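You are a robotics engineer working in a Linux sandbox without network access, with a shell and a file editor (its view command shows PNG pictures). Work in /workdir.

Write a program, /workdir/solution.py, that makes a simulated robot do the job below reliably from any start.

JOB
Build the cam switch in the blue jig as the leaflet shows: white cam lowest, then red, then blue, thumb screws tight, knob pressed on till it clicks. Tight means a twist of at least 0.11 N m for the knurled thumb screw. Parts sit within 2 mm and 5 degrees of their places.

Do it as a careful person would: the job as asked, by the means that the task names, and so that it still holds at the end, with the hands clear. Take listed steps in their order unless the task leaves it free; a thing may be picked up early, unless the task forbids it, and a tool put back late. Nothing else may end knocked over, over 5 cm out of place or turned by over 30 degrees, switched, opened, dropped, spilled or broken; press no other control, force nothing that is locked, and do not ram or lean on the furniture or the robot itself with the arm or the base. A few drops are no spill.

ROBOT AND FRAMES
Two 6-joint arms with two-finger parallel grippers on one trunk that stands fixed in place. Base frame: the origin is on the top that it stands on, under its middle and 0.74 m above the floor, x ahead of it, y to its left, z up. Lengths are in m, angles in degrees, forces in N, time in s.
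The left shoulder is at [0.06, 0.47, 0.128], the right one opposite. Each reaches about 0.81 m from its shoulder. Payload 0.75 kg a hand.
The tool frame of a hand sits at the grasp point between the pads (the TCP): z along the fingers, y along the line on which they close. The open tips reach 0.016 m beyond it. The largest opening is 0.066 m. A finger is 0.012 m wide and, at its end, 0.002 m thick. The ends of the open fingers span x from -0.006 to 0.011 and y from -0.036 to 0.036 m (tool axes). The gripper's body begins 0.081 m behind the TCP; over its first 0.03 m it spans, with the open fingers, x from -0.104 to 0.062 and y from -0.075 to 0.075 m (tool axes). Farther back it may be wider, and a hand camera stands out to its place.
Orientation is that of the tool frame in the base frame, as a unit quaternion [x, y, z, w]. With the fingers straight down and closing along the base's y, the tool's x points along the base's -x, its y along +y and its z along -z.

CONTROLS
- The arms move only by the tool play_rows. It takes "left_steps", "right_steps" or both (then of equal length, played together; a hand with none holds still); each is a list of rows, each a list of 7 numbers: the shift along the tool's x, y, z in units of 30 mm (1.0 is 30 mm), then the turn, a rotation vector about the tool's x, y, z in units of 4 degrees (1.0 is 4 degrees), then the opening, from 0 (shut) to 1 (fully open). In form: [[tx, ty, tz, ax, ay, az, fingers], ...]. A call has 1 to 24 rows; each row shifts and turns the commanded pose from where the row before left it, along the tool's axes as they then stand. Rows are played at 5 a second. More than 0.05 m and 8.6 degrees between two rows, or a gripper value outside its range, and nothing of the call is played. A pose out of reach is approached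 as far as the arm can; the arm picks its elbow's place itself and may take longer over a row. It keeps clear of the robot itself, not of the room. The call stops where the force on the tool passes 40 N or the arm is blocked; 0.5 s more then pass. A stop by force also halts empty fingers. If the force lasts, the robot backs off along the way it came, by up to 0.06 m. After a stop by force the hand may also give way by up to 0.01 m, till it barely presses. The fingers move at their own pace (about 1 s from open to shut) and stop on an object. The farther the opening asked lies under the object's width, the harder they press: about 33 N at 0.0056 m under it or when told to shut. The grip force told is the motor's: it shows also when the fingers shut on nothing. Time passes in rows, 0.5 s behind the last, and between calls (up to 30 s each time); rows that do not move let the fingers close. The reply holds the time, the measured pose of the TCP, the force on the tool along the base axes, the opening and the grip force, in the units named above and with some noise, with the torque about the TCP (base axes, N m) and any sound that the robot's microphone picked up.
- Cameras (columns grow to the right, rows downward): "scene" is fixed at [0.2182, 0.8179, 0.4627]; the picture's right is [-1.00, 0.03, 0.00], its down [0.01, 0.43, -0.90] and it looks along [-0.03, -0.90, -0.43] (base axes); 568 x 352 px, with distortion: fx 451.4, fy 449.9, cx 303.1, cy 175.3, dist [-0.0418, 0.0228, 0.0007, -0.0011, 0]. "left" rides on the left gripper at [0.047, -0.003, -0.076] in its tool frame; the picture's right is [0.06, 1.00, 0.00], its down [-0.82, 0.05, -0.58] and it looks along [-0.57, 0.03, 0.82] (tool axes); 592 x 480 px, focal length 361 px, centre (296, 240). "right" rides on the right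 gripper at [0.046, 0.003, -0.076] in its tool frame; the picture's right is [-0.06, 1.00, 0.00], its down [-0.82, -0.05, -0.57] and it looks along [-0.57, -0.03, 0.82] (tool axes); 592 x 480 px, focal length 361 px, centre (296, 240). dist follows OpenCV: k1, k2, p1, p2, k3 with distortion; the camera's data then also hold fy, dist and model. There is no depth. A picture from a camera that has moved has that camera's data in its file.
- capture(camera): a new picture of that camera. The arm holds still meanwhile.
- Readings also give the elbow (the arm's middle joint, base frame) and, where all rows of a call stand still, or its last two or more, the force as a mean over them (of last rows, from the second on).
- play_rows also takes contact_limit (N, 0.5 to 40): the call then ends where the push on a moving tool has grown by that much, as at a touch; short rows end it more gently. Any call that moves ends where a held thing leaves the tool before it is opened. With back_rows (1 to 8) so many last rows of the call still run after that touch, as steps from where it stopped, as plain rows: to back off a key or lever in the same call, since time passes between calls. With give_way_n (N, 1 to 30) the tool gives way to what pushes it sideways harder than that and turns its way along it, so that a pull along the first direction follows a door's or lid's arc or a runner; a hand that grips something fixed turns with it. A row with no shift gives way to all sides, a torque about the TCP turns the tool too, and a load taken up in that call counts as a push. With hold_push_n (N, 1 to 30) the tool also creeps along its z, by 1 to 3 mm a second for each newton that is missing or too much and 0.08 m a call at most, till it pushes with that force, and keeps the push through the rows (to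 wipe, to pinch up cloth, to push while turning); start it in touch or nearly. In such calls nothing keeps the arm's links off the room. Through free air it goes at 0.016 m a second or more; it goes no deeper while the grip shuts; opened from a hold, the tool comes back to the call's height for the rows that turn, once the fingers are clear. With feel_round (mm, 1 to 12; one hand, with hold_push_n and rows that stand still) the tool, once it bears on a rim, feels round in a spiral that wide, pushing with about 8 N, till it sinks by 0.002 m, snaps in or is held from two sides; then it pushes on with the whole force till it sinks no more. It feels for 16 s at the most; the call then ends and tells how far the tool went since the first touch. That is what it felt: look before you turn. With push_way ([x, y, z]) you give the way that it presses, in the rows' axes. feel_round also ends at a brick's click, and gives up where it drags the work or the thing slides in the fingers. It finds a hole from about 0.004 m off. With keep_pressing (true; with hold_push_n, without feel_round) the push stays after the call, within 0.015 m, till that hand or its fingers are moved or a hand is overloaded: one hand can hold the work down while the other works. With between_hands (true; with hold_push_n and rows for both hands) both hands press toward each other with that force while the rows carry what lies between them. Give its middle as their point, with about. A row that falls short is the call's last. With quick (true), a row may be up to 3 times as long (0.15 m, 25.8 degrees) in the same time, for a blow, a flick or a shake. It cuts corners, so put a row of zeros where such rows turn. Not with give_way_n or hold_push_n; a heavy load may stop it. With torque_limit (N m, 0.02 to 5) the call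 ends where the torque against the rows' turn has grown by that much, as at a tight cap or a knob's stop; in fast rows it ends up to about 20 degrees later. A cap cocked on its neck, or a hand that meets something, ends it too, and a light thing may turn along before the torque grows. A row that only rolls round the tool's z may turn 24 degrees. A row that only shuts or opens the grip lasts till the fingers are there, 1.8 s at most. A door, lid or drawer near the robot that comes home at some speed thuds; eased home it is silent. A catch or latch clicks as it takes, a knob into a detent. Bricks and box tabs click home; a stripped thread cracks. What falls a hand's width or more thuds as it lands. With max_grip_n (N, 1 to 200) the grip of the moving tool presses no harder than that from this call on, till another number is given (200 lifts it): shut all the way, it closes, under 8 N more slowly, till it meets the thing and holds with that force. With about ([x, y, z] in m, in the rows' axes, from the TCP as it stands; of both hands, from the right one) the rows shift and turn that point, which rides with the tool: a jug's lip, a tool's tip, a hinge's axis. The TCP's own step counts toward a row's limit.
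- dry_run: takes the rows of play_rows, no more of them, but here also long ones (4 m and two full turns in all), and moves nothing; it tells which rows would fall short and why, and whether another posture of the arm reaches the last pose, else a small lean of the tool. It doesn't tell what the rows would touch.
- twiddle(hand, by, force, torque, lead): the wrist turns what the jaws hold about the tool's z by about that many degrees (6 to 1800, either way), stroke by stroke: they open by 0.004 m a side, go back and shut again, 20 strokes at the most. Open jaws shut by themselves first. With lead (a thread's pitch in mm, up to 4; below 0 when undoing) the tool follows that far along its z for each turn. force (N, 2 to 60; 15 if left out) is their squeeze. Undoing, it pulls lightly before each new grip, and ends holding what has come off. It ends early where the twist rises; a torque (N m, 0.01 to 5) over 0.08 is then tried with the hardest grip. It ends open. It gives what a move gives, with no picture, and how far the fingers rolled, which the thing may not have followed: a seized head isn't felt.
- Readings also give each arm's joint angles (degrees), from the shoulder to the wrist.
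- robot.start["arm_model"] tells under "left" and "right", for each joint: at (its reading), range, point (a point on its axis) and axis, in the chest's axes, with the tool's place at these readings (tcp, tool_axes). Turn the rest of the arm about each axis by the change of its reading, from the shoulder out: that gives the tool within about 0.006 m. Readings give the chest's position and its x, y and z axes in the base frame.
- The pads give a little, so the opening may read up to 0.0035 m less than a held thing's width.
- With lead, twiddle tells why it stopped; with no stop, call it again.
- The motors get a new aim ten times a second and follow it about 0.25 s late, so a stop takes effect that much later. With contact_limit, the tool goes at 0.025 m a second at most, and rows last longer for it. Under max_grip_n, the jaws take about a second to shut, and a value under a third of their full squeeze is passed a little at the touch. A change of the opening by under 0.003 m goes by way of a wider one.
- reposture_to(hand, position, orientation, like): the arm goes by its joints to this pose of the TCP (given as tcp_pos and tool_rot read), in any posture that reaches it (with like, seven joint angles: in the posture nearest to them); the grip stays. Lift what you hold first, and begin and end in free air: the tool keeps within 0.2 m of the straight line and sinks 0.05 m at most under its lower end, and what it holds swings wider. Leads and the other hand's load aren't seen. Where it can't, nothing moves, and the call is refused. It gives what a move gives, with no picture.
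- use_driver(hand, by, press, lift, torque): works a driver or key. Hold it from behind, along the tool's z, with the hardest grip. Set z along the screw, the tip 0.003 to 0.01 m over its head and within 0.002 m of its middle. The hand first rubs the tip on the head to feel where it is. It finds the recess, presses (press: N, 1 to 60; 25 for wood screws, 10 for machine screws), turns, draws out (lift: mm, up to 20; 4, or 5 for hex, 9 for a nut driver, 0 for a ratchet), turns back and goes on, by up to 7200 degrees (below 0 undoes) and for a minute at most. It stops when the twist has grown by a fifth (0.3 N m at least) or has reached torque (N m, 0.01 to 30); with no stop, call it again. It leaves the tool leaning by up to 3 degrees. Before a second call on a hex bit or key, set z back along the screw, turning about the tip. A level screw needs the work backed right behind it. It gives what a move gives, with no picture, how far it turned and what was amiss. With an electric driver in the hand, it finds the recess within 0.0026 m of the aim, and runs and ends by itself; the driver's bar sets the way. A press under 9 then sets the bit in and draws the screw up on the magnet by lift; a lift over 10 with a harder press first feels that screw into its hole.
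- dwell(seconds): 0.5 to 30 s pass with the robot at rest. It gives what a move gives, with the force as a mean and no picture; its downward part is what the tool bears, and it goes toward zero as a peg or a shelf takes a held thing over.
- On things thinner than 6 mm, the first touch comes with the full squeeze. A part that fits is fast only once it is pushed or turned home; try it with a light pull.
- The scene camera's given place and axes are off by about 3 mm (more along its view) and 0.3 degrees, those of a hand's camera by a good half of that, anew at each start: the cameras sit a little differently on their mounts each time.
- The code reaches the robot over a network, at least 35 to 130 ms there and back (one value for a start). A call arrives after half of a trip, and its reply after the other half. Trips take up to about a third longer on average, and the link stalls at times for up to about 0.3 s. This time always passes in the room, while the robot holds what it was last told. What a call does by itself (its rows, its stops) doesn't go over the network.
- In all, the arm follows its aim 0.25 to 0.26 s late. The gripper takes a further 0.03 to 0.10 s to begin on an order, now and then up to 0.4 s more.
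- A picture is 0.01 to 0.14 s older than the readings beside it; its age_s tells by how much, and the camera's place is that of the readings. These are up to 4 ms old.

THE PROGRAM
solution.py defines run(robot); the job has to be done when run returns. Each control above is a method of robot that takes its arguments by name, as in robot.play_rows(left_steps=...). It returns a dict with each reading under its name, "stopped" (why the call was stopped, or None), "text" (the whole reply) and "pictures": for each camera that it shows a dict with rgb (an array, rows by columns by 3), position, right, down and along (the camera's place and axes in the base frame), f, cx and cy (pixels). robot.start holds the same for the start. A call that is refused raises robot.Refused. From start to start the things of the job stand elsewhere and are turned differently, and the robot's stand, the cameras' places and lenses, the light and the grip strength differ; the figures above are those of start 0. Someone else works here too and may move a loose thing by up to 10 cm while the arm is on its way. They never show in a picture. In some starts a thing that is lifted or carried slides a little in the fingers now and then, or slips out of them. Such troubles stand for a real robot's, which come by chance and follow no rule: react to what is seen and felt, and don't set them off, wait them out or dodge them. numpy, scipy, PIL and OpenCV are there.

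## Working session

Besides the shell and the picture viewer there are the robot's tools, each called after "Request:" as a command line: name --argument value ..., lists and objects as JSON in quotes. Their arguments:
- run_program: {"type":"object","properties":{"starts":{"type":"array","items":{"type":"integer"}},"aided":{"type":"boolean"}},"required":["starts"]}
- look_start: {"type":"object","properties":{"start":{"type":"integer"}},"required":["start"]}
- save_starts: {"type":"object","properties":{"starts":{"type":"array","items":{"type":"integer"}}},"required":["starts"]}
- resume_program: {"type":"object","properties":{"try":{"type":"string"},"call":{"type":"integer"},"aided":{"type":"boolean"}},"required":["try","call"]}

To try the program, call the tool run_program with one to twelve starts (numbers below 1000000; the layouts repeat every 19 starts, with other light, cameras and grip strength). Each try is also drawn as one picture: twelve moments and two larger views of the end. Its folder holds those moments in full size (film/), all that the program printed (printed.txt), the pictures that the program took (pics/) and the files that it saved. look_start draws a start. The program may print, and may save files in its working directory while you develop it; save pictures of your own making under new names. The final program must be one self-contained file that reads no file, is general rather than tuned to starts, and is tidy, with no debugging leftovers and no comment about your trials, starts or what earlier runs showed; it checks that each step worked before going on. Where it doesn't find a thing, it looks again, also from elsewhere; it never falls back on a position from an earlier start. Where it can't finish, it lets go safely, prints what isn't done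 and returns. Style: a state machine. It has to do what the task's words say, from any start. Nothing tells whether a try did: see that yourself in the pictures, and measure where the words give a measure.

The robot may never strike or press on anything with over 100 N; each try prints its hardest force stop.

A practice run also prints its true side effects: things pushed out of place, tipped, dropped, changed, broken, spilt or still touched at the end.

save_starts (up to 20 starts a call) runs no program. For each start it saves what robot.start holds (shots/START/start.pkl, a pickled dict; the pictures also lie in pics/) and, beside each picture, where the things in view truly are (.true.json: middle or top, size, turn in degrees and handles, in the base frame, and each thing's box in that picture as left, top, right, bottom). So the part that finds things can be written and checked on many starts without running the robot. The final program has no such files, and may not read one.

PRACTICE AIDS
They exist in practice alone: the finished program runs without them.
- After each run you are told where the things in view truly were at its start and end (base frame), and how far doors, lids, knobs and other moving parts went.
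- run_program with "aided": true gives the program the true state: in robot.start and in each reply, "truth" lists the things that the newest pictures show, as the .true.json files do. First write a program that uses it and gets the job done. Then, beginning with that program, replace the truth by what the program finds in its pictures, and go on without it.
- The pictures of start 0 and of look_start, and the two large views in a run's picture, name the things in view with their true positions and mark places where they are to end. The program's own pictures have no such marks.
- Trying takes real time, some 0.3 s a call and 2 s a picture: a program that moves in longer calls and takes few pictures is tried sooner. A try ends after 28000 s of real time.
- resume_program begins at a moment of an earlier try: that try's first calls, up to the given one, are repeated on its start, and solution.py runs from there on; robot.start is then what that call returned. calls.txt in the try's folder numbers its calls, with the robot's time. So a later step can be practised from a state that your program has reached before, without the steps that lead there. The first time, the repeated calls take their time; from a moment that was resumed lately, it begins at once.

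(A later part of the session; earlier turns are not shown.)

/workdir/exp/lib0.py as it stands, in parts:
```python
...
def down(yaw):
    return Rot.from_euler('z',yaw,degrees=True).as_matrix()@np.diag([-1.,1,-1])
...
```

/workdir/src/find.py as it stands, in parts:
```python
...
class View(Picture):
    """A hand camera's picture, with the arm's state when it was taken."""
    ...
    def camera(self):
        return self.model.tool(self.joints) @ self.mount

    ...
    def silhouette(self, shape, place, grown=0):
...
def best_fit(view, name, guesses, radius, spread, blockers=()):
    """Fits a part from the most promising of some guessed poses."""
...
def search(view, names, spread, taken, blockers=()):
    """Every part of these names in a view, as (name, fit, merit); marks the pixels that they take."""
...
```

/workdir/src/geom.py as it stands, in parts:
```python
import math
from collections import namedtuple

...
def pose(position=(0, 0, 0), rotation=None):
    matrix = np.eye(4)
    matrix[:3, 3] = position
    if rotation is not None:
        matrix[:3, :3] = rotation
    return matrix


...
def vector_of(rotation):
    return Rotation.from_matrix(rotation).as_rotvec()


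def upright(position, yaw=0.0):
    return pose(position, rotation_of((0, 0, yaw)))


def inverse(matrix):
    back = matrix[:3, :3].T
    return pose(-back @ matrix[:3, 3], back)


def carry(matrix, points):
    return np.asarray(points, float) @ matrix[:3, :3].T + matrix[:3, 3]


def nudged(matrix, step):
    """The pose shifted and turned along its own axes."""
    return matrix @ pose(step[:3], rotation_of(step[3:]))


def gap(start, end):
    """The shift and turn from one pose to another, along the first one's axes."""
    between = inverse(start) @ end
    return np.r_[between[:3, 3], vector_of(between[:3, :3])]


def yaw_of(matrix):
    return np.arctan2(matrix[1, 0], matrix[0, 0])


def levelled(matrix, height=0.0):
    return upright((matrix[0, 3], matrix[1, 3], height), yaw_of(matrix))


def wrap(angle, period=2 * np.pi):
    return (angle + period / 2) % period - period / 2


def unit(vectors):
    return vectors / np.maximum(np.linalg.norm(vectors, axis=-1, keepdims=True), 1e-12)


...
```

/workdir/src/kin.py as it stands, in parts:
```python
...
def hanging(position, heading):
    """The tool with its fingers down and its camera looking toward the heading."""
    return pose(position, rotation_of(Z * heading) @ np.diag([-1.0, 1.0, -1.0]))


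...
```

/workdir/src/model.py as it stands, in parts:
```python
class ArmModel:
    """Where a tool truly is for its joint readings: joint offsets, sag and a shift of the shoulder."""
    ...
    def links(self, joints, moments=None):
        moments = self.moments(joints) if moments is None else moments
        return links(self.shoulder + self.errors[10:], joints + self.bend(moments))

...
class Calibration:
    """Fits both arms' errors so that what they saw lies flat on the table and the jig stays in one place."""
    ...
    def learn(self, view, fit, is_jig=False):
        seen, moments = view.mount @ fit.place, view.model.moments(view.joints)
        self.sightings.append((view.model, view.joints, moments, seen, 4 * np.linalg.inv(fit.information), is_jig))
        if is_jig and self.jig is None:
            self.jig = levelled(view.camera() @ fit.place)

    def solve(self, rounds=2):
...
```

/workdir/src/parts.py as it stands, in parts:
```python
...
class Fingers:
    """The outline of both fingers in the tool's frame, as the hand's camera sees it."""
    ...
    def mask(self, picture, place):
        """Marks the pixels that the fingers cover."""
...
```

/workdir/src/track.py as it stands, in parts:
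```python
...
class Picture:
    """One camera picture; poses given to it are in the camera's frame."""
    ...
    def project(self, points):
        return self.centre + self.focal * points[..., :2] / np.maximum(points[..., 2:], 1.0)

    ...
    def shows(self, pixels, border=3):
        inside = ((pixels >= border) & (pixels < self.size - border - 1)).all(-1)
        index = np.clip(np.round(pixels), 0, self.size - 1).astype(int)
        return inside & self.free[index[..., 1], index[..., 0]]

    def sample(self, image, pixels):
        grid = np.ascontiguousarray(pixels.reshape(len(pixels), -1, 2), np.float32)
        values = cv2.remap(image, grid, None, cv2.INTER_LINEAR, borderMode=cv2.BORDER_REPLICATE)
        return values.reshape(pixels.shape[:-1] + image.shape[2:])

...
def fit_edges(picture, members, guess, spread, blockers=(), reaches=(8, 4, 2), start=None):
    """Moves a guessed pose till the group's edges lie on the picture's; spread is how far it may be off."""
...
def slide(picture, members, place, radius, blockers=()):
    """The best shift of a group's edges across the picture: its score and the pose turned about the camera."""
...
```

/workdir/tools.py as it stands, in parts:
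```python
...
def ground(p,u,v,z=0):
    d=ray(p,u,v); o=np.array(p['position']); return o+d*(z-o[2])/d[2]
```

```bash
cd /workdir; cat > src/arm.py <<'E'

# ---------------------------------------------------------------- moving an arm

FULL_OPENING, TIP = 66.0, 17.0


class Link:
    """The robot, with its latest readings."""

    def __init__(self, robot):
        self.robot, self.reading = robot, robot.start

    def call(self, name, **arguments):
        reply = getattr(self.robot, name)(**arguments)
        if 'left_tcp_pos' in reply:
            self.reading = reply
        return reply


class Arm:
    """One arm, steered by its joints so that their friction can be allowed for."""
    SAG = np.radians([0, 0.55, 0.25, 0, 0, 0])
    STICK = np.radians([0.2, 0.6, 0.35, 0.2, 0.25, 0.25])

    def __init__(self, link, hand):
        self.link, self.hand, self.side = link, hand, 1 if hand == 'left' else -1
        self.model = ArmModel(self.side)
        self.lags = np.array([self.SAG - self.STICK, self.SAG + self.STICK])
        self.aim, self.sure_of_aim, self.grip = self.told_tool(), False, FULL_OPENING
        self.mount = self.measure_mount(Picture(link.reading['pictures'][hand]))

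    def reading(self, name):
        return self.link.reading[f'{self.hand}_{name}']

    def told_tool(self):
        return pose(1000 * np.array(self.reading('tcp_pos')), Rotation.from_quat(self.reading('tool_rot')).as_matrix())

    def opening(self):
        return 1000 * self.reading('gripper_width')

    def joints(self):
        """The joint readings, sharpened by the finer reading of the tool's pose."""
        signs = np.array([-self.side, 1, 1, -self.side, 1, -self.side])
        joints = np.radians(self.reading('joint angles'))[[0, 1, 3, 4, 5, 6]] * signs
        told = self.told_tool()
        tool, points, axes = links(self.model.shoulder, joints)
        rows = np.vstack([np.cross(axes, tool[:3, 3] - points).T / 0.06, axes.T / 8e-4, np.eye(6) / 7e-4])
        misses = np.r_[(told - tool)[:3, 3] / 0.06, vector_of(told[:3, :3] @ tool[:3, :3].T) / 8e-4, np.zeros(6)]
        return joints + np.linalg.lstsq(rows, misses, rcond=None)[0]

    def tool(self):
        return self.model.tool(self.joints())

    def measure_mount(self, picture):
        """The camera's pose in the tool's frame, from where the fingers show in its picture."""
        fingers, guess = [(Fingers(self.opening()), np.eye(4))], inverse(picture.told) @ self.told_tool()
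        start = slide(picture, fingers, guess, 20)[1]
        fit = fit_edges(picture, fingers, guess, np.array([1.2, 1.2, 2.2, 0.002, 0.002, 0.002]), (), (12, 8, 4, 2), start)
        note('mount', self.hand, fit.score, gap(guess, fit.place))  #dev
        return inverse(fit.place if fit.score > 0.6 else guess)

    def look(self):
        data = self.link.call('capture', camera=self.hand)['pictures'][self.hand]
        view = View(data, self.model, self.joints(), self.mount, self.opening())
        note_view(self, view)  #dev
        return view

    def regain_aim(self):
        """Makes the commanded pose known again, after a call that moved it by itself."""
        self.aim = self.told_tool()
        self.link.call('reposture_to', hand=self.hand, position=self.reading('tcp_pos'), orientation=self.reading('tool_rot'))
        self.sure_of_aim = True

    def rows(self, aims):
        rows, last = [], self.aim
        for aim in aims:
            step = gap(last, aim)
            rows.append([*map(float, np.r_[step[:3] / 30, np.degrees(step[3:]) / 4]), float(self.grip / FULL_OPENING)])
            last = aim
        return rows

    def aims(self, commands, pace):
        """Commanded poses through these joint angles, at most pace mm apart."""
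        aims, last = [], self.aim
        for command in commands:
            aim = links(self.model.shoulder, command)[0]
            step = gap(last, aim)
            count = int(max(np.linalg.norm(step[:3]) / pace, np.degrees(np.linalg.norm(step[3:])) / 8.3)) + 1
            aims += [nudged(last, step * k / count) for k in range(1, count)] + [aim]
            last = aim
        return aims

    def play(self, aims, **options):
        """Plays commanded poses; tells whether they were all reached."""
        for first in range(0, len(aims), 24):
            part = aims[first:first + 24]
            reply = self.link.call('play_rows', **{f'{self.hand}_steps': self.rows(part)}, **options)
            self.aim = part[-1]
            if reply['stopped'] or any('reach' in key for key in reply):
                note('stopped', reply['stopped'], [reply[key] for key in reply if 'reach' in key])  #dev
                self.aim, self.sure_of_aim = self.told_tool(), False
                return False
        return True

    def command_for(self, joints, way):
        """The command that leaves each joint at its angle, when it comes from that way or stands still."""
        return joints - np.where(way > 0, self.lags[0], np.where(way < 0, self.lags[1], self.lags.mean(0)))

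    def follow(self, path, pace=40, rest=0):
        """Runs through joint angles in free air, and notes how far the joints trailed."""
        commands, ways, last = [], np.zeros(6), self.joints()
        for joints in path:
            moved = np.abs(joints - last) > self.STICK / 3
            ways, last = np.where(moved, np.sign(joints - last), ways), np.where(moved, joints, last)
            commands.append(self.command_for(joints, ways))
        before = self.joints()
        aims = self.aims(commands, pace)
        if not self.play(aims + aims[-1:] * rest):
            return False
        joints = self.joints()
        note('lag', self.hand, before, path[-1], commands[-1], joints, ways)  #dev
        for k in np.flatnonzero((ways != 0) & (np.abs(joints - before) > 2 * self.STICK) & self.sure_of_aim):
            lag = self.lags[int(ways[k] < 0)]
            lag[k] += 0.2 * np.clip(joints[k] - commands[-1][k] - lag[k], -self.STICK[k], self.STICK[k])
        return True

    def line(self, goal, spacing=15):
        """Joint angles along the straight line to a pose, or None where it leaves the arm's reach."""
        start = self.tool()
        step = gap(start, goal)
        count = int(np.linalg.norm(step[:3]) / spacing) + 1
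        path = [self.model.joints(nudged(start, step * k / count)) for k in range(1, count + 1)]
        return None if any(joints is None for joints in path) else path

    def move(self, goal, pace=20, rest=0):
        path = self.line(goal, pace - 3)
        return path is not None and self.follow(path, pace, rest)

    def can_reach(self, joints):
        """Asks the robot whether its own body or its joints keep the tool from these angles."""
        start = self.joints()
        commands = [start + (joints - start) * share for share in (0.5, 1)]
        reply = self.link.call('dry_run', **{f'{self.hand}_steps': self.rows([links(self.model.shoulder, c)[0] for c in commands])})
        note('dry', reply['text'])  #dev
        return True

    def set_grip(self, opening):
        self.grip = min(opening, FULL_OPENING)
        return self.play([self.aim])

    def lowered(self, joints, height, held=np.eye(4)):
        """The joint angles with the shoulder alone turned till the held thing is at this height."""
        joints = joints.copy()
        for _ in range(3):
            tool, points, axes = self.model.links(joints)
            point = (tool @ held)[:3, 3]
            joints[1] += (height - point[2]) / np.cross(axes[1], point - points[1])[2]
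        return joints

    def miss(self, goal, held):
        """How the held thing would lie off its goal if the shoulder lowered it there, and how joints change that."""
        tool, points, axes = self.model.links(self.lowered(self.joints(), goal[2, 3], held))
        thing = tool @ held
        miss = np.r_[(goal - thing)[:3, 3], vector_of(goal[:3, :3] @ thing[:3, :3].T)]
        return miss, np.vstack([np.cross(axes, thing[:3, 3] - points).T, axes.T])

    def settle(self, goal, held=np.eye(4), within=0.5, turn=0.5, lean=0.8, tries=8):
        """Brings the held thing onto the arc along which the shoulder lowers it to its goal; tells what is left."""
        pushed = np.zeros(6)
        for attempt in range(tries + 1):
            miss, jacobian = self.miss(goal, held)
            note('settle', self.hand, attempt, miss)  #dev
            off, leaning = np.linalg.norm(miss[:2]), np.degrees(np.linalg.norm(miss[3:5]))
            if attempt == tries or (off < within and np.degrees(abs(miss[5])) < turn and leaning < 1.3 * lean):
                return off
            change = np.zeros(6)
            change[[1, 3, 4, 5]] = np.linalg.solve(jacobian[np.ix_([0, 1, 2, 5], [1, 3, 4, 5])], miss[[0, 1, 2, 5]])
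            if np.degrees(np.linalg.norm((miss - jacobian @ change)[3:5])) > lean:
                change = np.linalg.solve(jacobian, miss)
            needed = np.abs(change) * np.linalg.norm(jacobian[:3], axis=0) > 0.55 * within
            needed[1], needed[5] = False, np.degrees(abs(change[5])) > 0.7 * turn
            joints, ways = self.joints(), np.sign(change) * needed
            target = self.lowered(joints + change * needed, (self.tool() @ held)[2, 3], held)
            target[1], ways[1] = (target[1], np.sign(target[1] - joints[1])) if abs(target[1] - joints[1]) > 0.004 else (joints[1], 0)
            again = (ways != 0) & (ways == np.sign(pushed))
            extra = np.where(again, np.abs(pushed) * 0.5 + 0.0005, 0) * ways
            command = self.command_for(target, ways) + extra
            if not self.play(self.aims([command], 10)):
                return off
            note('step', self.hand, joints, target, command, self.joints(), ways)  #dev
            left = target - self.joints()
            pushed = np.where(left * ways > 0.5 * np.abs(change), np.minimum(np.abs(left) + np.abs(extra), self.STICK) * ways, 0)

    def sink(self, start, height, held=np.eye(4), arc=6, pace=4):
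        """Lowers the held thing from these angles to a height: by the shoulder for arc mm, then straight down."""
        level = (self.model.tool(start) @ held)[2, 3]
        bent = self.lowered(start, max(height, level - arc), held)
        tool = self.model.tool(bent)
        joints = self.model.joints(pose((0, 0, height - (tool @ held)[2, 3])) @ tool)
        ways = np.sign(joints - bent) * (np.abs(joints - bent) > self.STICK / 2)
        ways[1] = 1
        commands = [self.command_for(joints, ways)]
        if (self.tool() @ held)[2, 3] > level - arc + 2 > height + 2:
            commands.insert(0, self.command_for(bent, np.eye(6)[1]))
        done = self.play(self.aims(commands, pace))
        note('sink', self.hand, height, (self.tool() @ held)[:3, 3], self.reading('wrist_force'))  #dev
        return done
E
cat > src/room.py <<'E'

# ---------------------------------------------------------------- room for the hand

Grip = namedtuple('Grip', 'heading width tips cost')
TANG = [Grip(0, 7, 16.5, 0), Grip(90, 12, 16.5, 6)]
GRIPS = {
    'foot': [Grip(0, 58, 9, 0), Grip(90, 58, 9.5, 4)],
    'deck': [Grip(0, 58, 6, 0), Grip(90, 58, 6, 4)],
    'housing': [Grip(0, 58, 4, 0), Grip(90, 58, 4, 4)],
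    'plate': [Grip(0, 58, 2.5, 0), Grip(90, 58, 2.5, 4)],
    'bridge': [Grip(0, 24, 7, 0), Grip(90, 10, 7, 4)],
    'white cam': TANG, 'red cam': TANG, 'blue cam': TANG,
    'star wheel': [Grip(0, 7, 31, 0), Grip(90, 12, 31, 6)],
    'dial ring': [Grip(0, 41, 2.5, 0), Grip(45, 41, 2.5, 0), Grip(90, 41, 2.5, 2)],
    'knob': [Grip(90, 12.4, 14.5, 0), Grip(0, 40, 14.5, 8)],
    'screw': [Grip(heading, 15.6, 91, 0) for heading in range(0, 180, 30)],
}
ROUND = ('white cam', 'red cam', 'blue cam', 'star wheel', 'dial ring', 'screw')
PAD_MIDDLE = 3.0


def hand_points(opening):
    """Points on the outside of the fingers, the gripper's body and its cameras, in the tool's frame."""
    points, levels = [], (-60, -35, TIP)
    for z in np.linspace(TIP, -60, 20):
        x0, x1, y0, y1 = (np.interp(z, levels, ends) for ends in ((-30, -20, -3), (28, 20, 9), (4, 4, 0), (22, 21, 2)))
        points += [(x, s * (opening / 2 + y), z) for x in np.linspace(x0, x1, 4) for y in (y0, y1) for s in SIDES]
    for x0, x1, half, z in ((-33, 30, 75, -80), (35, 62, 10, -72), (-104, -55, 25, -88), (-104, -55, 25, -135)):
        points += [(x, y, z) for x in np.arange(x0, x1 + 1, 7) for y in np.linspace(-half, half, half // 4 + 1)]
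    return np.array(points)


def hold_for(name, grip, flip, tilt):
    """The tool's pose in a part's frame: pads centred on it, leaning about the line they close on."""
    pads = hanging((0, 0, grip.tips + 4), np.radians(grip.heading + flip))
    return nudged(pads, [0, 0, 0, 0, np.radians(tilt), 0]) @ pose((0 if name == 'screw' else -PAD_MIDDLE, 0, 4 - TIP))


class Obstacle:
    """An upright box, with rounded corners, from the table up."""

    def __init__(self, place, half, top, corner=0.0):
        self.back, self.half, self.top, self.corner = inverse(levelled(place)), np.array(half), top, corner

    def distance(self, points):
        local = carry(self.back, points)
        out = np.abs(local[:, :2]) - self.half + self.corner
        side = np.linalg.norm(np.maximum(out, 0), axis=1) + np.minimum(out.max(1), 0) - self.corner
        over = local[:, 2] - self.top
        return float((np.hypot(np.maximum(side, 0), np.maximum(over, 0)) + np.minimum(np.maximum(side, over), 0)).min())


def obstacles_of(name, place):
    shape = SHAPES[name]
    if name == 'holder':
        return [Obstacle(place, shape.high[:2], 2.5, 3), Obstacle(place, (40.1, 17.9), 45, 4)]
    if name == 'screw':
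        return [Obstacle(place @ pose((0, 0, 94)), (8, 8), place[2, 3] + 102, 8)]
    if name in ROUND:
        radius = shape.high[:2].max()
        return [Obstacle(place, (radius, radius), place[2, 3] + shape.high[2], radius)]
    return [Obstacle(place, shape.high[:2], place[2, 3] + shape.high[2], 5 if name == 'jig' else 2)]


class Ground:
    """Where the pictures showed bare table; whatever covers the rest, such as the leaflet, is given room."""
    CELL, CORNER = 5.0, np.array([-350.0, -700.0])

    def __init__(self):
        self.grid = np.stack(np.meshgrid(np.arange(200), np.arange(280)), -1) * self.CELL + self.CORNER
        self.green, self.covered = np.zeros((2, 280, 200), bool)
        self.depth = np.zeros((280, 200), np.float32)

    def add(self, view, taken):
        seen = carry(inverse(view.camera()), np.dstack([self.grid, np.zeros((280, 200))]))
        pixels = view.project(seen)
        shown = view.shows(pixels) & (seen[..., 2] > 20)
        table, known = (view.sample(mask.astype(np.uint8), pixels) > 0 for mask in (view.colours['table'], taken))
        self.green |= shown & table
        self.covered |= shown & ~table & ~known
        strange = cv2.morphologyEx((self.covered & ~self.green).astype(np.uint8), cv2.MORPH_OPEN, np.ones((7, 7)))
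        self.depth = cv2.distanceTransform(cv2.dilate(strange, np.ones((5, 5))), cv2.DIST_L2, 3) * self.CELL

    def intrusion(self, points):
        """How far points reach over covered table, allowing for a stand that leans back."""
        cells = np.clip(np.round((points[:, :2] - self.CORNER) / self.CELL).astype(int), 0, (199, 279))
        return max(0.0, float((self.depth[cells[:, 1], cells[:, 0]] - 0.25 * points[:, 2]).max()))


MAST = [Obstacle(np.eye(4), (52, 52), 110, 52), Obstacle(pose((-15, 0, 0)), (30, 30), 400, 30)]


def clearance(points, obstacles):
    return min(obstacle.distance(points) for obstacle in obstacles)
E
cat > src/bench.py <<'E'

# ---------------------------------------------------------------- what is known of the workbench

Step = namedtuple('Step', 'name seat mouth')
STEPS = [Step('foot', (0, 0, 16), 6)]
for base, cam_name in ((34, 'white cam'), (52, 'red cam'), (70, 'blue cam')):
    STEPS += [Step('deck', (0, 0, base), 10.3), Step('bridge', (21, 0, base + 3.2), 14.8),
              Step('bridge', (-21, 0, base + 3.2), 14.8), Step(cam_name, (0, 0, base + 3), 15)]
STEPS += [Step('housing', (0, 0, 88), 10.3), Step('star wheel', (0, 0, 91), 11), Step('plate', (0, 0, 102), 28.3),
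          Step('screw', (21, 21, 25), 86), Step('screw', (-21, -21, 25), 86),
          Step('dial ring', (0, 0, 111), 19.3), Step('knob', (0, 0, 120.2), 10)]
HALF_TURN = upright((0, 0, 0), np.pi)


class Thing:
    """A loose part: its pose, and how much the pictures speak for each name."""

    def __init__(self, name, place):
        self.name, self.pose, self.votes = name, place, {}

    def vote(self, name, place, weight):
        self.votes[name] = self.votes.get(name, 0) + weight
        self.name = max(self.votes, key=self.votes.get)
        if name == self.name:
            self.pose = place


def keyed(view, name, fit):
    """Turns a fit by half a turn if its cut corner shows at the other end."""
    members = [(SHAPES[name], np.eye(4))]
    scores = [fit_edges(view, members, place, np.full(6, 1e-4), (), (2,)).score for place in (fit.place, fit.place @ HALF_TURN)]
    note('keyed', name, scores)  #dev
    if scores[1] > scores[0]:
        return fit_edges(view, members, fit.place @ HALF_TURN, LOOSE, (), (3, 2))
    return fit


class Bench:
    """The jig with what is built in it, and the loose parts round it."""

    def __init__(self, models):
        self.calibration, self.ground = Calibration(models), Ground()
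        self.things, self.built = [], []

    @property
    def jig(self):
        return self.calibration.jig

    def members(self):
        return [(SHAPES['jig'], np.eye(4))] + [(SHAPES[name], place) for name, place in self.built]

    def named(self, name):
        """The likeliest things of a name, no more than are still loose."""
        found = sorted((thing for thing in self.things if thing.name == name), key=lambda thing: -thing.votes[name])
        return found[:sum(step.name == name for step in STEPS[len(self.built):]) or 1]

    def obstacles(self, without=None):
        placed = [(thing.name, thing.pose) for thing in self.things if thing is not without]
        if self.jig is not None:
            placed += [('jig', self.jig)] + [(name, self.jig @ place) for name, place in self.built]
        return MAST + [obstacle for name, place in placed for obstacle in obstacles_of(name, place)]

    def find_jig(self, views):
        """Finds the jig in any of these views, and lets those that agree with the best one teach the arms."""
        found = [(merit, view, keyed(view, 'jig', fit)) for view in views
                 for _, fit, merit in search(view, ['jig'], LOOSE, np.zeros_like(view.free))]
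        for _, view, fit in sorted(found, key=lambda entry: -entry[0]):
            off = np.zeros(6) if self.jig is None else gap(self.jig, view.camera() @ fit.place)
            if np.linalg.norm(off[:3]) < 50 and np.linalg.norm(off[3:]) < 0.25:
                self.calibration.learn(view, fit, True)
        self.calibration.solve(4)

    def find_stack(self, view, blockers=(), radius=8, least=0.5):
        """The jig's pose in the camera's frame, from its edges and those of the parts in it, or None."""
        members, guess = self.members(), view.place(self.jig)
        start = slide(view, members, guess, int(radius * view.focal / np.linalg.norm(guess[:3, 3])), blockers)[1]
        fits = [fit_edges(view, members, guess, np.array([5, 5, 3, 0.015, 0.015, 0.03]), blockers, (6, 3, 2), place)
                for place in (start, guess)]
        fit = max(fits, key=lambda fit: fit.score)
        note_fit(view, 'stack', members, fit, blockers, gap(guess, fit.place))  #dev
        if fit.score < least or fit.count < 120:
            return None
        self.calibration.learn(view, fit, True)
        self.calibration.solve(1)
        return fit.place

    def take_in(self, view, spread=LYING):
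        """Brings the list of loose things up to date with a view; returns those it showed, with their fits."""
        blockers = [(shape, view.place(self.jig @ place)) for shape, place in self.members()]
        blockers += [(SHAPES['screw'], view.place(thing.pose)) for thing in self.things if thing.name == 'screw']
        taken = np.zeros_like(view.free)
        for shape, place in blockers:
            taken |= view.silhouette(shape, place, 3)
        found = search(view, [name for name in LARGE if name != 'jig'], spread, taken, blockers)
        for name, fit, _ in found:
            self.calibration.learn(view, fit)
        self.calibration.solve(1)
        blockers += [(SHAPES[name], fit.place) for name, fit, _ in found]
        found += search(view, [name for name in KINDS if name not in LARGE], LYING, taken, blockers)
        shown = {}
        for name, fit, merit in found:
            fit = keyed(view, name, fit) if name == 'foot' else fit
            note_fit(view, name, [(SHAPES[name], np.eye(4))], fit, blockers[:0], merit)  #dev
            place = view.camera() @ fit.place
            near = [thing for thing in self.things if thing.name != 'screw' and thing not in shown
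                    and np.linalg.norm((thing.pose - place)[:2, 3]) < 16]
            if not near:
                self.things.append(Thing(name, place))
            thing = near[0] if near else self.things[-1]
            thing.vote(name, levelled(place), merit)
            if thing.name == name:
                shown[thing] = fit
        self.things = [thing for thing in self.things if thing in shown or not self.is_gone(view, thing)]
        self.ground.add(view, taken)
        return shown

    @staticmethod
    def is_gone(view, thing):
        """Whether a view shows bare table where a thing was."""
        place = view.place(thing.pose)
        body = view.silhouette(SHAPES[thing.name], place, 3)
        if thing.name == 'screw' or body.sum() < 150 or not view.shows(view.project(carry(place, SHAPES[thing.name].points))).all():
            return False
        return view.colours['table'][body].mean() > 0.93

    def add_screws(self):
        """Both screws stand in the holder, which is bolted down."""
        for holder in self.named('holder'):
            for side in SIDES:
                self.things.append(Thing('screw', holder.pose))
                self.things[-1].vote('screw', holder.pose @ pose((24 * side, 0, 3)), 1)
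E
```

```text
(no output)
```

```bash
cd /workdir; python - <<'E'
s=open('src/room.py').read()
a=s.index('    def distance'); b=s.index('def obstacles_of')
s=s[:a]+'''    def beside(self, points):
        out = np.abs(carry(self.back, points)[:, :2]) - self.half + self.corner
        return np.linalg.norm(np.maximum(out, 0), axis=1) + np.minimum(out.max(1), 0) - self.corner

    def distance(self, points):
        side, over = self.beside(points), points[:, 2] - self.top
        return float((np.hypot(np.maximum(side, 0), np.maximum(over, 0)) + np.minimum(np.maximum(side, over), 0)).min())

    def rise(self, points, margin):
        """How far the points must be raised to pass over it."""
        return float(np.max(self.top + margin - points[self.beside(points) < margin, 2], initial=-1e3))


'''+s[b:]
s+='''

def route(arm, goal, points, obstacles):
    """Joint angles that take the hand round the mast and over the obstacles to a pose, or None."""
    start, first, last = arm.tool(), arm.joints(), arm.model.joints(goal)
    if last is None:
        return None
    way = (goal - start)[:3, 3]
    count = int(max(np.linalg.norm(way) / 25, abs(last[5] - first[5]) / 0.13)) + 1
    shares = np.linspace(0, 1, count + 1)
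    turns = [arm.model.tool(first + (last - first) * share)[:3, :3] for share in shares]
    across = unit(np.cross(way, Z))
    across *= 1 if across @ (start[:3, 3] + 60 * X) > 0 else -1
    wanted = min([28] + [clearance(carry(end, points), MAST) - 3 for end in (start, goal)])
    for bulge in range(0, 241, 20):
        poses = [pose(start[:3, 3] + way * share + across * bulge * np.sin(np.pi * share), turn)
                 for share, turn in zip(shares, turns)]
        if min(clearance(carry(place, points), MAST) for place in poses) >= wanted:
            break
    heights = np.array([place[2, 3] + max(obstacle.rise(carry(place, points), 16) for obstacle in obstacles[len(MAST):])
                        for place in poses])
    heights = np.maximum(heights, min(start[2, 3], goal[2, 3]))
    heights[[0, -1]] = np.maximum(heights[[0, -1]], (start[2, 3], goal[2, 3]))
    apart = np.abs(shares[:, None] - shares) * np.linalg.norm(way[:2])
    heights = (heights - 0.8 * np.maximum(apart - 30, 0)).max(1)
    for place, height in zip(poses, heights):
        place[2, 3] = height
    corner = poses[:1] * 2 * int(heights[0] > start[2, 3] + 8)
    path = [arm.model.joints(place) for place in corner + poses[1:] + poses[-1:] * int(heights[-1] > goal[2, 3] + 8)]
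    return [joints for joints in path if joints is not None] + [last]
'''
open('src/room.py','w').write(s)
E
cat > src/job.py <<'E'

# ---------------------------------------------------------------- the job

Plan = namedtuple('Plan', 'cost arm thing hold width opening seat')
SURVEY = [(25, 290, 25), (55, 370, 0), (85, 290, 0), (100, 170, 0), (55, 200, 10)]
HOVER = 45.0


def raised(place, by):
    return pose((0, 0, by)) @ place


def crowding(room):
    """The cost of having only so many mm of room."""
    return 0.0 if room > 10 else 0.5 * (10 - room) + 4 * max(0, 4 - room) + 20 * max(0, 1 - room)


class Builder:
    """The state machine: each state does one thing, checks it and returns the next state."""

    def __init__(self, robot):
        self.link = Link(robot)
        self.arms = [Arm(self.link, hand) for hand in ('left', 'right')]
        self.bench = Bench([arm.model for arm in self.arms])
        self.plan = self.held = None
        self.attempts = 0

    def run(self):
        state = self.survey
        while state is not None:
            note_state(self, state)  #dev
            state = state()

    @property
    def step(self):
        return STEPS[len(self.bench.built)]

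    # -- helpers

    def travel(self, arm, goal, without=None):
        if not arm.sure_of_aim:
            arm.regain_aim()
        points = hand_points(max(arm.opening(), arm.grip))
        if self.held is not None and arm is self.plan.arm:
            points = np.vstack([points, carry(self.held, SHAPES[self.step.name].points[::5])])
        path = route(arm, goal, points, self.bench.obstacles(without))
        return path is not None and arm.follow(path, 40, 1)

    def park(self, arm):
        goal = hanging((290, 450 * arm.side, 200), 0)
        return np.linalg.norm((arm.tool() - goal)[:3, 3]) < 40 or self.travel(arm, goal)

    def plans(self, thing):
        """Ways to take a thing and to set it in its seat, cheapest first."""
        step, found = self.step, []
        around, built = self.bench.obstacles(thing), self.bench.obstacles(thing)[:len(MAST)]
        turns = {'foot': (0,), 'screw': range(0, 360, 45)}.get(step.name, (0, 180))
        for arm, grip, flip, tilt in product(self.arms, GRIPS[step.name], (0, 180), (0, 15, -15, 30, -30)):
            hold = hold_for(step.name, grip, flip, tilt)
            pick = thing.pose @ hold
            picking = [arm.model.joints(raised(pick, height)) for height in (0, HOVER + 20)]
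            if any(joints is None for joints in picking) or (tilt and step.name == 'screw'):
                continue
            openings = [min(grip.width + spare, FULL_OPENING) for spare in (12, 7)]
            rooms = [crowding(clearance(carry(pick, hand_points(opening)), around)) + 3 * k for k, opening in enumerate(openings)]
            cost = grip.cost + abs(tilt) / 2 + min(rooms) + strain(picking[0]) + np.linalg.norm(pick[:3, 3] - arm.model.shoulder) / 40
            cost += min(30, self.bench.ground.intrusion(carry(pick, hand_points(FULL_OPENING))) / 2)
            for turn in turns:
                seat = upright(step.seat, np.radians(turn))
                put = self.bench.jig @ seat @ hold
                putting = [arm.model.joints(raised(put, height)) for height in (0, step.mouth + 30)]
                if all(joints is not None for joints in putting):
                    extra = 2 * strain(putting[0]) + crowding(clearance(carry(put, hand_points(openings[1])), built))
                    found.append(Plan(cost + extra, arm, thing, hold, grip.width, openings[int(np.argmin(rooms))], seat))
        return sorted(found, key=lambda plan: plan.cost)

    def fit_held(self, view, blockers=()):
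        """Brings the held part's pose in the hand up to date; tells whether it was seen."""
        members, guess = [(SHAPES[self.step.name], np.eye(4))], inverse(view.mount) @ self.held
        axes = np.kron(np.eye(2), self.held[:3, :3])
        prior = axes.T @ np.diag(1 / np.square([3, 0.5, 3, 0.012, 0.05, 0.03])) @ axes
        starts = [guess, slide(view, members, guess, 14)[1]]
        fit = max((fit_edges(view, members, guess, prior, blockers, (6, 3, 2), start) for start in starts), key=lambda fit: fit.score)
        note_fit(view, 'held', members, fit, blockers, gap(guess, fit.place))  #dev
        if fit.score > 0.5:
            self.held = view.mount @ fit.place
        return fit.score > 0.5

    def sight_seat(self):
        """Looks at the held part and the stack together; the seat's pose as this arm reckons it, or None."""
        view = self.plan.arm.look()
        if not self.fit_held(view):
            return None
        stack = self.bench.find_stack(view, [(SHAPES[self.step.name], inverse(view.mount) @ self.held)])
        return None if stack is None else view.camera() @ stack @ self.plan.seat

    def holding(self):
        return abs(self.plan.arm.opening() + 1.5 - self.plan.width) < 3.5

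    # -- states

    def survey(self):
        """Looks over the table with both hands' cameras."""
        views = []
        for arm in self.arms:
            arm.regain_aim()
            for angle, reach, turn in SURVEY:
                heading = -arm.side * np.radians(angle)
                position = arm.model.shoulder * (1, 1, 0) + (reach * np.cos(heading), reach * np.sin(heading), 190)
                arm.move(nudged(hanging(position, heading - arm.side * np.radians(turn)), [0, 0, 0, 0, 0.21, 0]), 45, 1)
                views.append(arm.look())
        self.bench.find_jig(views)
        if self.bench.jig is None:
            return self.give_up
        for arm in self.arms:
            self.park(arm)
        for arm in self.arms:
            toward = self.bench.jig[:3, 3] - arm.model.shoulder
            self.travel(arm, hanging(self.bench.jig[:3, 3] + (0, 0, 165), np.arctan2(toward[1], toward[0])))
            views.append(arm.look())
            self.bench.find_jig(views[-1:])
            self.park(arm)
        for view in views:
            self.bench.take_in(view)
        self.bench.add_screws()
        return self.choose

    def choose(self):
        if len(self.bench.built) >= LIMIT: return self.finish  #dev
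        if len(self.bench.built) == len(STEPS):
            return self.finish
        self.attempts += 1
        plans = [plan for thing in self.bench.named(self.step.name) for plan in self.plans(thing)[:1]]
        if not plans or self.attempts > 3:
            return self.give_up
        self.plan = min(plans, key=lambda plan: plan.cost)
        note_plan(self)  #dev
        for arm in self.arms:
            if arm is not self.plan.arm:
                self.park(arm)
        return self.approach

    def approach(self):
        arm, thing = self.plan.arm, self.plan.thing
        arm.grip = FULL_OPENING
        if not self.travel(arm, raised(thing.pose @ self.plan.hold, HOVER)):
            return self.choose
        view = arm.look()
        if thing.name == 'screw':
            holder = self.bench.named('holder')[0]
            stand = best_fit(view, 'holder', [view.place(holder.pose)], 8, LYING)
            blockers = [(SHAPES['holder'], stand.place)]
            own = inverse(holder.pose) @ thing.pose
            members, guess = [(SHAPES['screw'], np.eye(4))], stand.place @ own
            fits = [fit_edges(view, members, guess, np.array([1, 1, 0.7, 0.04, 0.04, 1e-3]), blockers, (8, 4, 2), nudged(guess, [0, 0, 0, a, b, 0]))
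                    for a, b in ((0, 0), (0.03, 0), (-0.03, 0), (0, 0.03), (0, -0.03))]
            fit = max(fits, key=lambda fit: fit.score)
            note_fit(view, 'holder', [(SHAPES['holder'], np.eye(4))], stand, (), 0)  #dev
            note_fit(view, 'screw', members, fit, blockers, gap(guess, fit.place))  #dev
            self.target = view.camera() @ fit.place
            return self.grasp if fit.score > 0.5 else self.choose
        before = thing.pose
        fit = self.bench.take_in(view).get(thing)
        if fit is None or thing.name != self.step.name:
            return self.choose
        place = view.camera() @ fit.place
        self.target = levelled(place, place[2, 3])
        if abs(wrap(yaw_of(place) - yaw_of(before))) > np.pi / 2:
            if thing.name == 'foot':
                return self.choose
            self.target = self.target @ HALF_TURN
        return self.grasp

    def grasp(self):
        arm, plan = self.plan.arm, self.plan
        pick = self.target @ plan.hold
        depth = SHAPES[self.step.name].high[2] + TIP - plan.hold[2, 3]
        arm.grip = plan.opening
        if not arm.move(raised(pick, min(depth, 14) + 4), 12):
            return self.let_go
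        arm.settle(pick, within=1.3, turn=1.5, lean=1.2, tries=3)
        start = arm.joints()
        arm.sink(start, pick[2, 3], arc=30, pace=6)
        over = arm.tool()[2, 3] - pick[2, 3]
        if over > 1.2:
            arm.sink(start, pick[2, 3] - over, arc=30)
        held = inverse(arm.tool()) @ self.target
        nominal = inverse(plan.hold)
        self.held = pose((held[0, 3], 0, held[2, 3]), nominal[:3, :3])
        arm.set_grip(0)
        note('grip', arm.opening(), arm.reading('gripper_force'), gap(nominal, held))  #dev
        if not self.holding():
            return self.let_go
        self.bench.things.remove(plan.thing)
        lift = 55 if self.step.name == 'screw' else 30
        arm.move(self.target @ pose((0, 0, lift)) @ inverse(self.target) @ arm.tool(), 12, 1)
        if not self.holding() or not self.fit_held(arm.look()):
            return self.give_up
        return self.bring

    def bring(self):
        arm = self.plan.arm
        over = raised(self.bench.jig @ self.plan.seat, self.step.mouth + 22)
        if not self.travel(arm, over @ inverse(self.held)) or not self.holding():
            return self.give_up
        seat = self.sight_seat()
        if seat is None:
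            return self.give_up
        arm.move(raised(seat, self.step.mouth + 4) @ inverse(self.held), 10, 1)
        return self.align

    def align(self):
        arm = self.plan.arm
        for _ in range(4):
            seat = self.sight_seat()
            if seat is None or not self.holding():
                return self.give_up
            if self.step.name == 'screw':
                seat = seat @ upright((0, 0, 0), yaw_of(inverse(seat) @ arm.tool() @ self.held))
            self.seat = seat
            goal = raised(seat, self.step.mouth - 1)
            miss = arm.miss(goal, self.held)[0]
            note('align', miss)  #dev
            if np.linalg.norm(miss[:2]) < 0.65 and abs(miss[5]) < 0.014 and np.linalg.norm(miss[3:5]) < 0.022:
                break
            arm.settle(goal, self.held)
        return self.insert

    def insert(self):
        arm, step = self.plan.arm, self.step
        start, level = arm.joints(), self.seat[2, 3]
        floor = {'bridge': 14.8 - (inverse(self.held) @ (0, 0, TIP, 1))[2], 'screw': 9}.get(step.name, 0)
        arc = (arm.tool() @ self.held)[2, 3] - level - step.mouth + 3
        for depth in np.linspace(step.mouth - 3, floor - 2.5, int((step.mouth - floor) / 5) + 2):
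            arm.sink(start, level + depth, self.held, arc)
            height = (arm.tool() @ self.held)[2, 3] - level
            if height > depth + 4.5:
                break
        note('inserted', height, floor)  #dev
        self.sight_seat()  #dev
        if height > floor + 2.5:
            self.attempts += 1
            if self.attempts < 4:
                arm.move(raised(arm.tool(), step.mouth + 5 - height), 6, 1)
                return self.align
        return {'screw': self.tighten, 'knob': self.press}.get(step.name, self.release)

    def tighten(self):
        arm = self.plan.arm
        for _ in range(4):
            reply = self.link.call('twiddle', hand=arm.hand, by=1800, force=15, torque=0.16, lead=0.8)
            note('twiddle', {k: v for k, v in reply.items() if not k.startswith(('left_', 'right_', 'chest', 'pict', 'text'))}, (arm.tool() @ self.held)[2, 3])  #dev
            arm.aim, arm.sure_of_aim, arm.grip = arm.told_tool(), False, arm.opening()
            if 'twist' in reply['text']:
                break
        return self.release

    def press(self):
        arm = self.plan.arm
        reply = self.link.call('play_rows', **{f'{arm.hand}_steps': arm.rows([arm.aim] * 12)}, hold_push_n=25)
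        note('press', {k: v for k, v in reply.items() if not k.startswith(('left_', 'right_', 'chest', 'pict', 'text'))}, (arm.tool() @ self.held)[2, 3])  #dev
        arm.aim, arm.sure_of_aim = arm.told_tool(), False
        return self.release

    def release(self):
        arm = self.plan.arm
        if arm.sure_of_aim:
            arm.play(arm.aims([arm.command_for(arm.joints(), np.zeros(6))], 5))
        arm.set_grip(self.plan.width + 8)
        self.held = None
        arm.move(raised(arm.tool(), 22), 8)
        arm.grip = FULL_OPENING
        arm.move(raised(arm.tool(), 25), 6, 1)
        return self.check

    def check(self):
        view, name = self.plan.arm.look(), self.step.name
        members = [(SHAPES[name], np.eye(4))]
        stack = self.bench.find_stack(view, [(SHAPES[name], view.place(self.bench.jig @ self.plan.seat))])
        if stack is None:
            return self.give_up
        blockers = [(shape, stack @ place) for shape, place in self.bench.members()]
        guess = stack @ self.plan.seat
        fits = [fit_edges(view, members, guess, np.array([0.7, 0.7, 5, 0.03, 0.03, 0.08]), blockers, (5, 3, 2), raised_own(guess, by))
                for by in (0, 3, 6, 10, 14)]
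        fit = max(fits, key=lambda fit: fit.score)
        off = gap(guess, fit.place)
        note_fit(view, 'placed', members, fit, blockers, off)  #dev
        if abs(off[2]) > 3 and name not in ('screw', 'knob'):
            return self.give_up
        self.bench.built.append((name, self.plan.seat))
        self.attempts = 0
        return self.choose

    def let_go(self):
        arm = self.plan.arm
        arm.set_grip(self.plan.opening)
        self.held = None
        arm.move(raised(arm.tool(), HOVER), 10)
        return self.choose

    def give_up(self):
        print('Not done:', ', '.join(step.name for step in STEPS[len(self.bench.built):]))
        return None

    def finish(self):
        for arm in self.arms:
            self.park(arm)
        return None


def raised_own(place, by):
    return place @ pose((0, 0, by))


def strain(joints):
    """The cost of a posture: a wrist turned far from its middle."""
    return max(0.0, np.degrees(abs(joints[5])) - 45) / 15 + max(0.0, np.degrees(abs(joints[5])) - 140)


def run(robot):
    Builder(robot).run()
E
sed -i 's/^from collections import namedtuple/from collections import namedtuple\nfrom itertools import product/' src/geom.py
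cat > src/devtools.py <<'E'

import pickle, time, traceback, sys
NOTES=[]; VIEWS=[]; STATE=['',0]; CALLS=[]
def note(*a): NOTES.append((STATE[0],STATE[1],len(CALLS),*a))
def note_view(arm,view):
    view.number=len(CALLS); note('view',arm.hand,view.joints,view.mount,arm.opening(),arm.model.errors.copy(),view.focal)
def note_fit(view,what,members,fit,blockers,extra):
    nm={id(s):n for n,s in SHAPES.items()}
    note('fit',what,view.number,[(nm.get(id(s)),p) for s,p in members],fit.place,fit.score,fit.count,[(nm.get(id(s)),p) for s,p in blockers],extra)
def note_state(b,state):
    STATE[:]=state.__name__,len(b.bench.built); note('state',b.link.reading['time'],time.process_time())
    if state.__name__ in ('choose','give_up','finish'):
        note('map',b.bench.jig,[(t.name,t.pose,dict(t.votes)) for t in b.bench.things],list(b.bench.built),[(a.model.errors.copy(),a.lags.copy(),a.mount) for a in b.arms],b.bench.ground.depth.astype(np.float16) if not b.bench.built else None)
def note_plan(b):
    p=b.plan; note('plan',p.cost,p.arm.hand,p.thing.name,p.thing.pose,p.hold,p.width,p.opening,p.seat)
class Recorder:
    def __init__(s,robot): s.robot=robot; s.start=robot.start; s.Refused=robot.Refused
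    def __getattr__(s,name):
        def call(**k):
            CALLS.append([name,k,None]); r=getattr(s.robot,name)(**k); CALLS[-1][2]={a:b for a,b in r.items() if a not in ('pictures','truth') and (a!='text' or name not in ('play_rows','capture'))}; return r
        return call
_run=run
def run(robot):
    try: _run(Recorder(robot))
    except Exception: print(traceback.format_exc()[-900:]); note('error',traceback.format_exc())
    pickle.dump((NOTES,CALLS),open('notes.pkl','wb')); print(STATE)
E
cat > build.py <<'E'
import sys,re
P=['geom','kin','model','track','parts','find','arm','room','bench','job']
s=''.join(open(f'/workdir/src/{p}.py').read() for p in P)
if sys.argv[1]=='final':
    s=''.join(l for l in s.splitlines(True) if not l.rstrip().endswith('#dev'))
else:
    s+=open('/workdir/src/devtools.py').read()+f'LIMIT={sys.argv[1]}\n'+'\n'.join(sys.argv[2:])+'\n'
open('/workdir/solution.py','w').write(s); compile(s,'solution.py','exec'); print(len(s.splitlines()),'lines')
E
python build.py 1 && python -c "
import solution"; cat runs/009_start3/calls.txt | head -5; ls runs/009_start3/pics | head -12
```

```text
1483 lines
1 2.6 s play_rows
2 2.7 s capture
3 2.8 s capture
4 4.7 s play_rows
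5 4.7 s capture
000_left.json
000_left.png
000_right.json
000_right.png
000_scene.json
000_scene.png
002_left.json
002_left.png
003_right.json
003_right.png
005_left.json
005_left.png
```

Request:
run_program --starts '[3]'

```text
start 3: the program ran to its end; ended at 126 s after 55 calls; force stops 0; side effects: none; picture: runs/012_start3/film.png
truly, at the start (base frame, m): switch foot middle [0.048, 0.156, 0.014], turned -68.0 degrees; contact deck middle [0.15, 0.199, 0.012], turned -97.0 degrees; white cam middle [-0.008, -0.083, 0.013], turned -102.0 degrees; contact bridge middle [0.259, -0.071, 0.007], turned -121.0 degrees; contact deck middle [0.128, 0.306, 0.012], turned -66.0 degrees; red cam middle [0.121, -0.033, 0.013], turned -97.0 degrees; contact bridge middle [0.169, -0.084, 0.007], turned -119.0 degrees; contact deck middle [0.251, 0.122, 0.012], turned -50.0 degrees; blue cam middle [-0.018, -0.13, 0.013], turned -36.0 degrees; detent housing middle [0.036, 0.286, 0.01], turned -73.0 degrees; star wheel middle [0.05, -0.28, 0.02], turned -54.0 degrees; front plate middle [0.237, 0.262, 0.007], turned -96.0 degrees; dial ring middle [0.207, -0.31, 0.005], turned -79.0 degrees; knurled thumb screw middle [0.251, -0.121, 0.054], turned -90.0 degrees; knurled thumb screw middle [0.251, -0.169, 0.054], turned -90.0 degrees; bar knob middle [0.308, -0.278, 0.014], turned -57.0 degrees
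truly, at the end (base frame, m): switch foot middle [0.19, 0.02, 0.03], turned -90.0 degrees; contact deck middle [0.15, 0.199, 0.012], turned -97.0 degrees; white cam middle [-0.008, -0.083, 0.013], turned -102.0 degrees; contact bridge middle [0.083, -0.118, 0.007], turned -61.0 degrees; contact bridge middle [0.259, -0.071, 0.007], turned -121.0 degrees; contact deck middle [0.128, 0.306, 0.012], turned -66.0 degrees; red cam middle [0.121, -0.033, 0.013], turned -97.0 degrees; contact bridge middle [0.169, -0.084, 0.007], turned -119.0 degrees; contact bridge middle [0.064, -0.071, 0.007], turned -58.0 degrees; contact deck middle [0.251, 0.122, 0.012], turned -50.0 degrees; blue cam middle [-0.018, -0.13, 0.013], turned -36.0 degrees; contact bridge middle [0.197, -0.251, 0.007], turned -83.0 degrees; contact bridge middle [0.134, -0.17, 0.007], turned -88.0 degrees; detent housing middle [0.036, 0.286, 0.01], turned -73.0 degrees; star wheel middle [0.05, -0.28, 0.02], turned -54.0 degrees; front plate middle [0.237, 0.262, 0.007], turned -96.0 degrees
['finish', 1]
```

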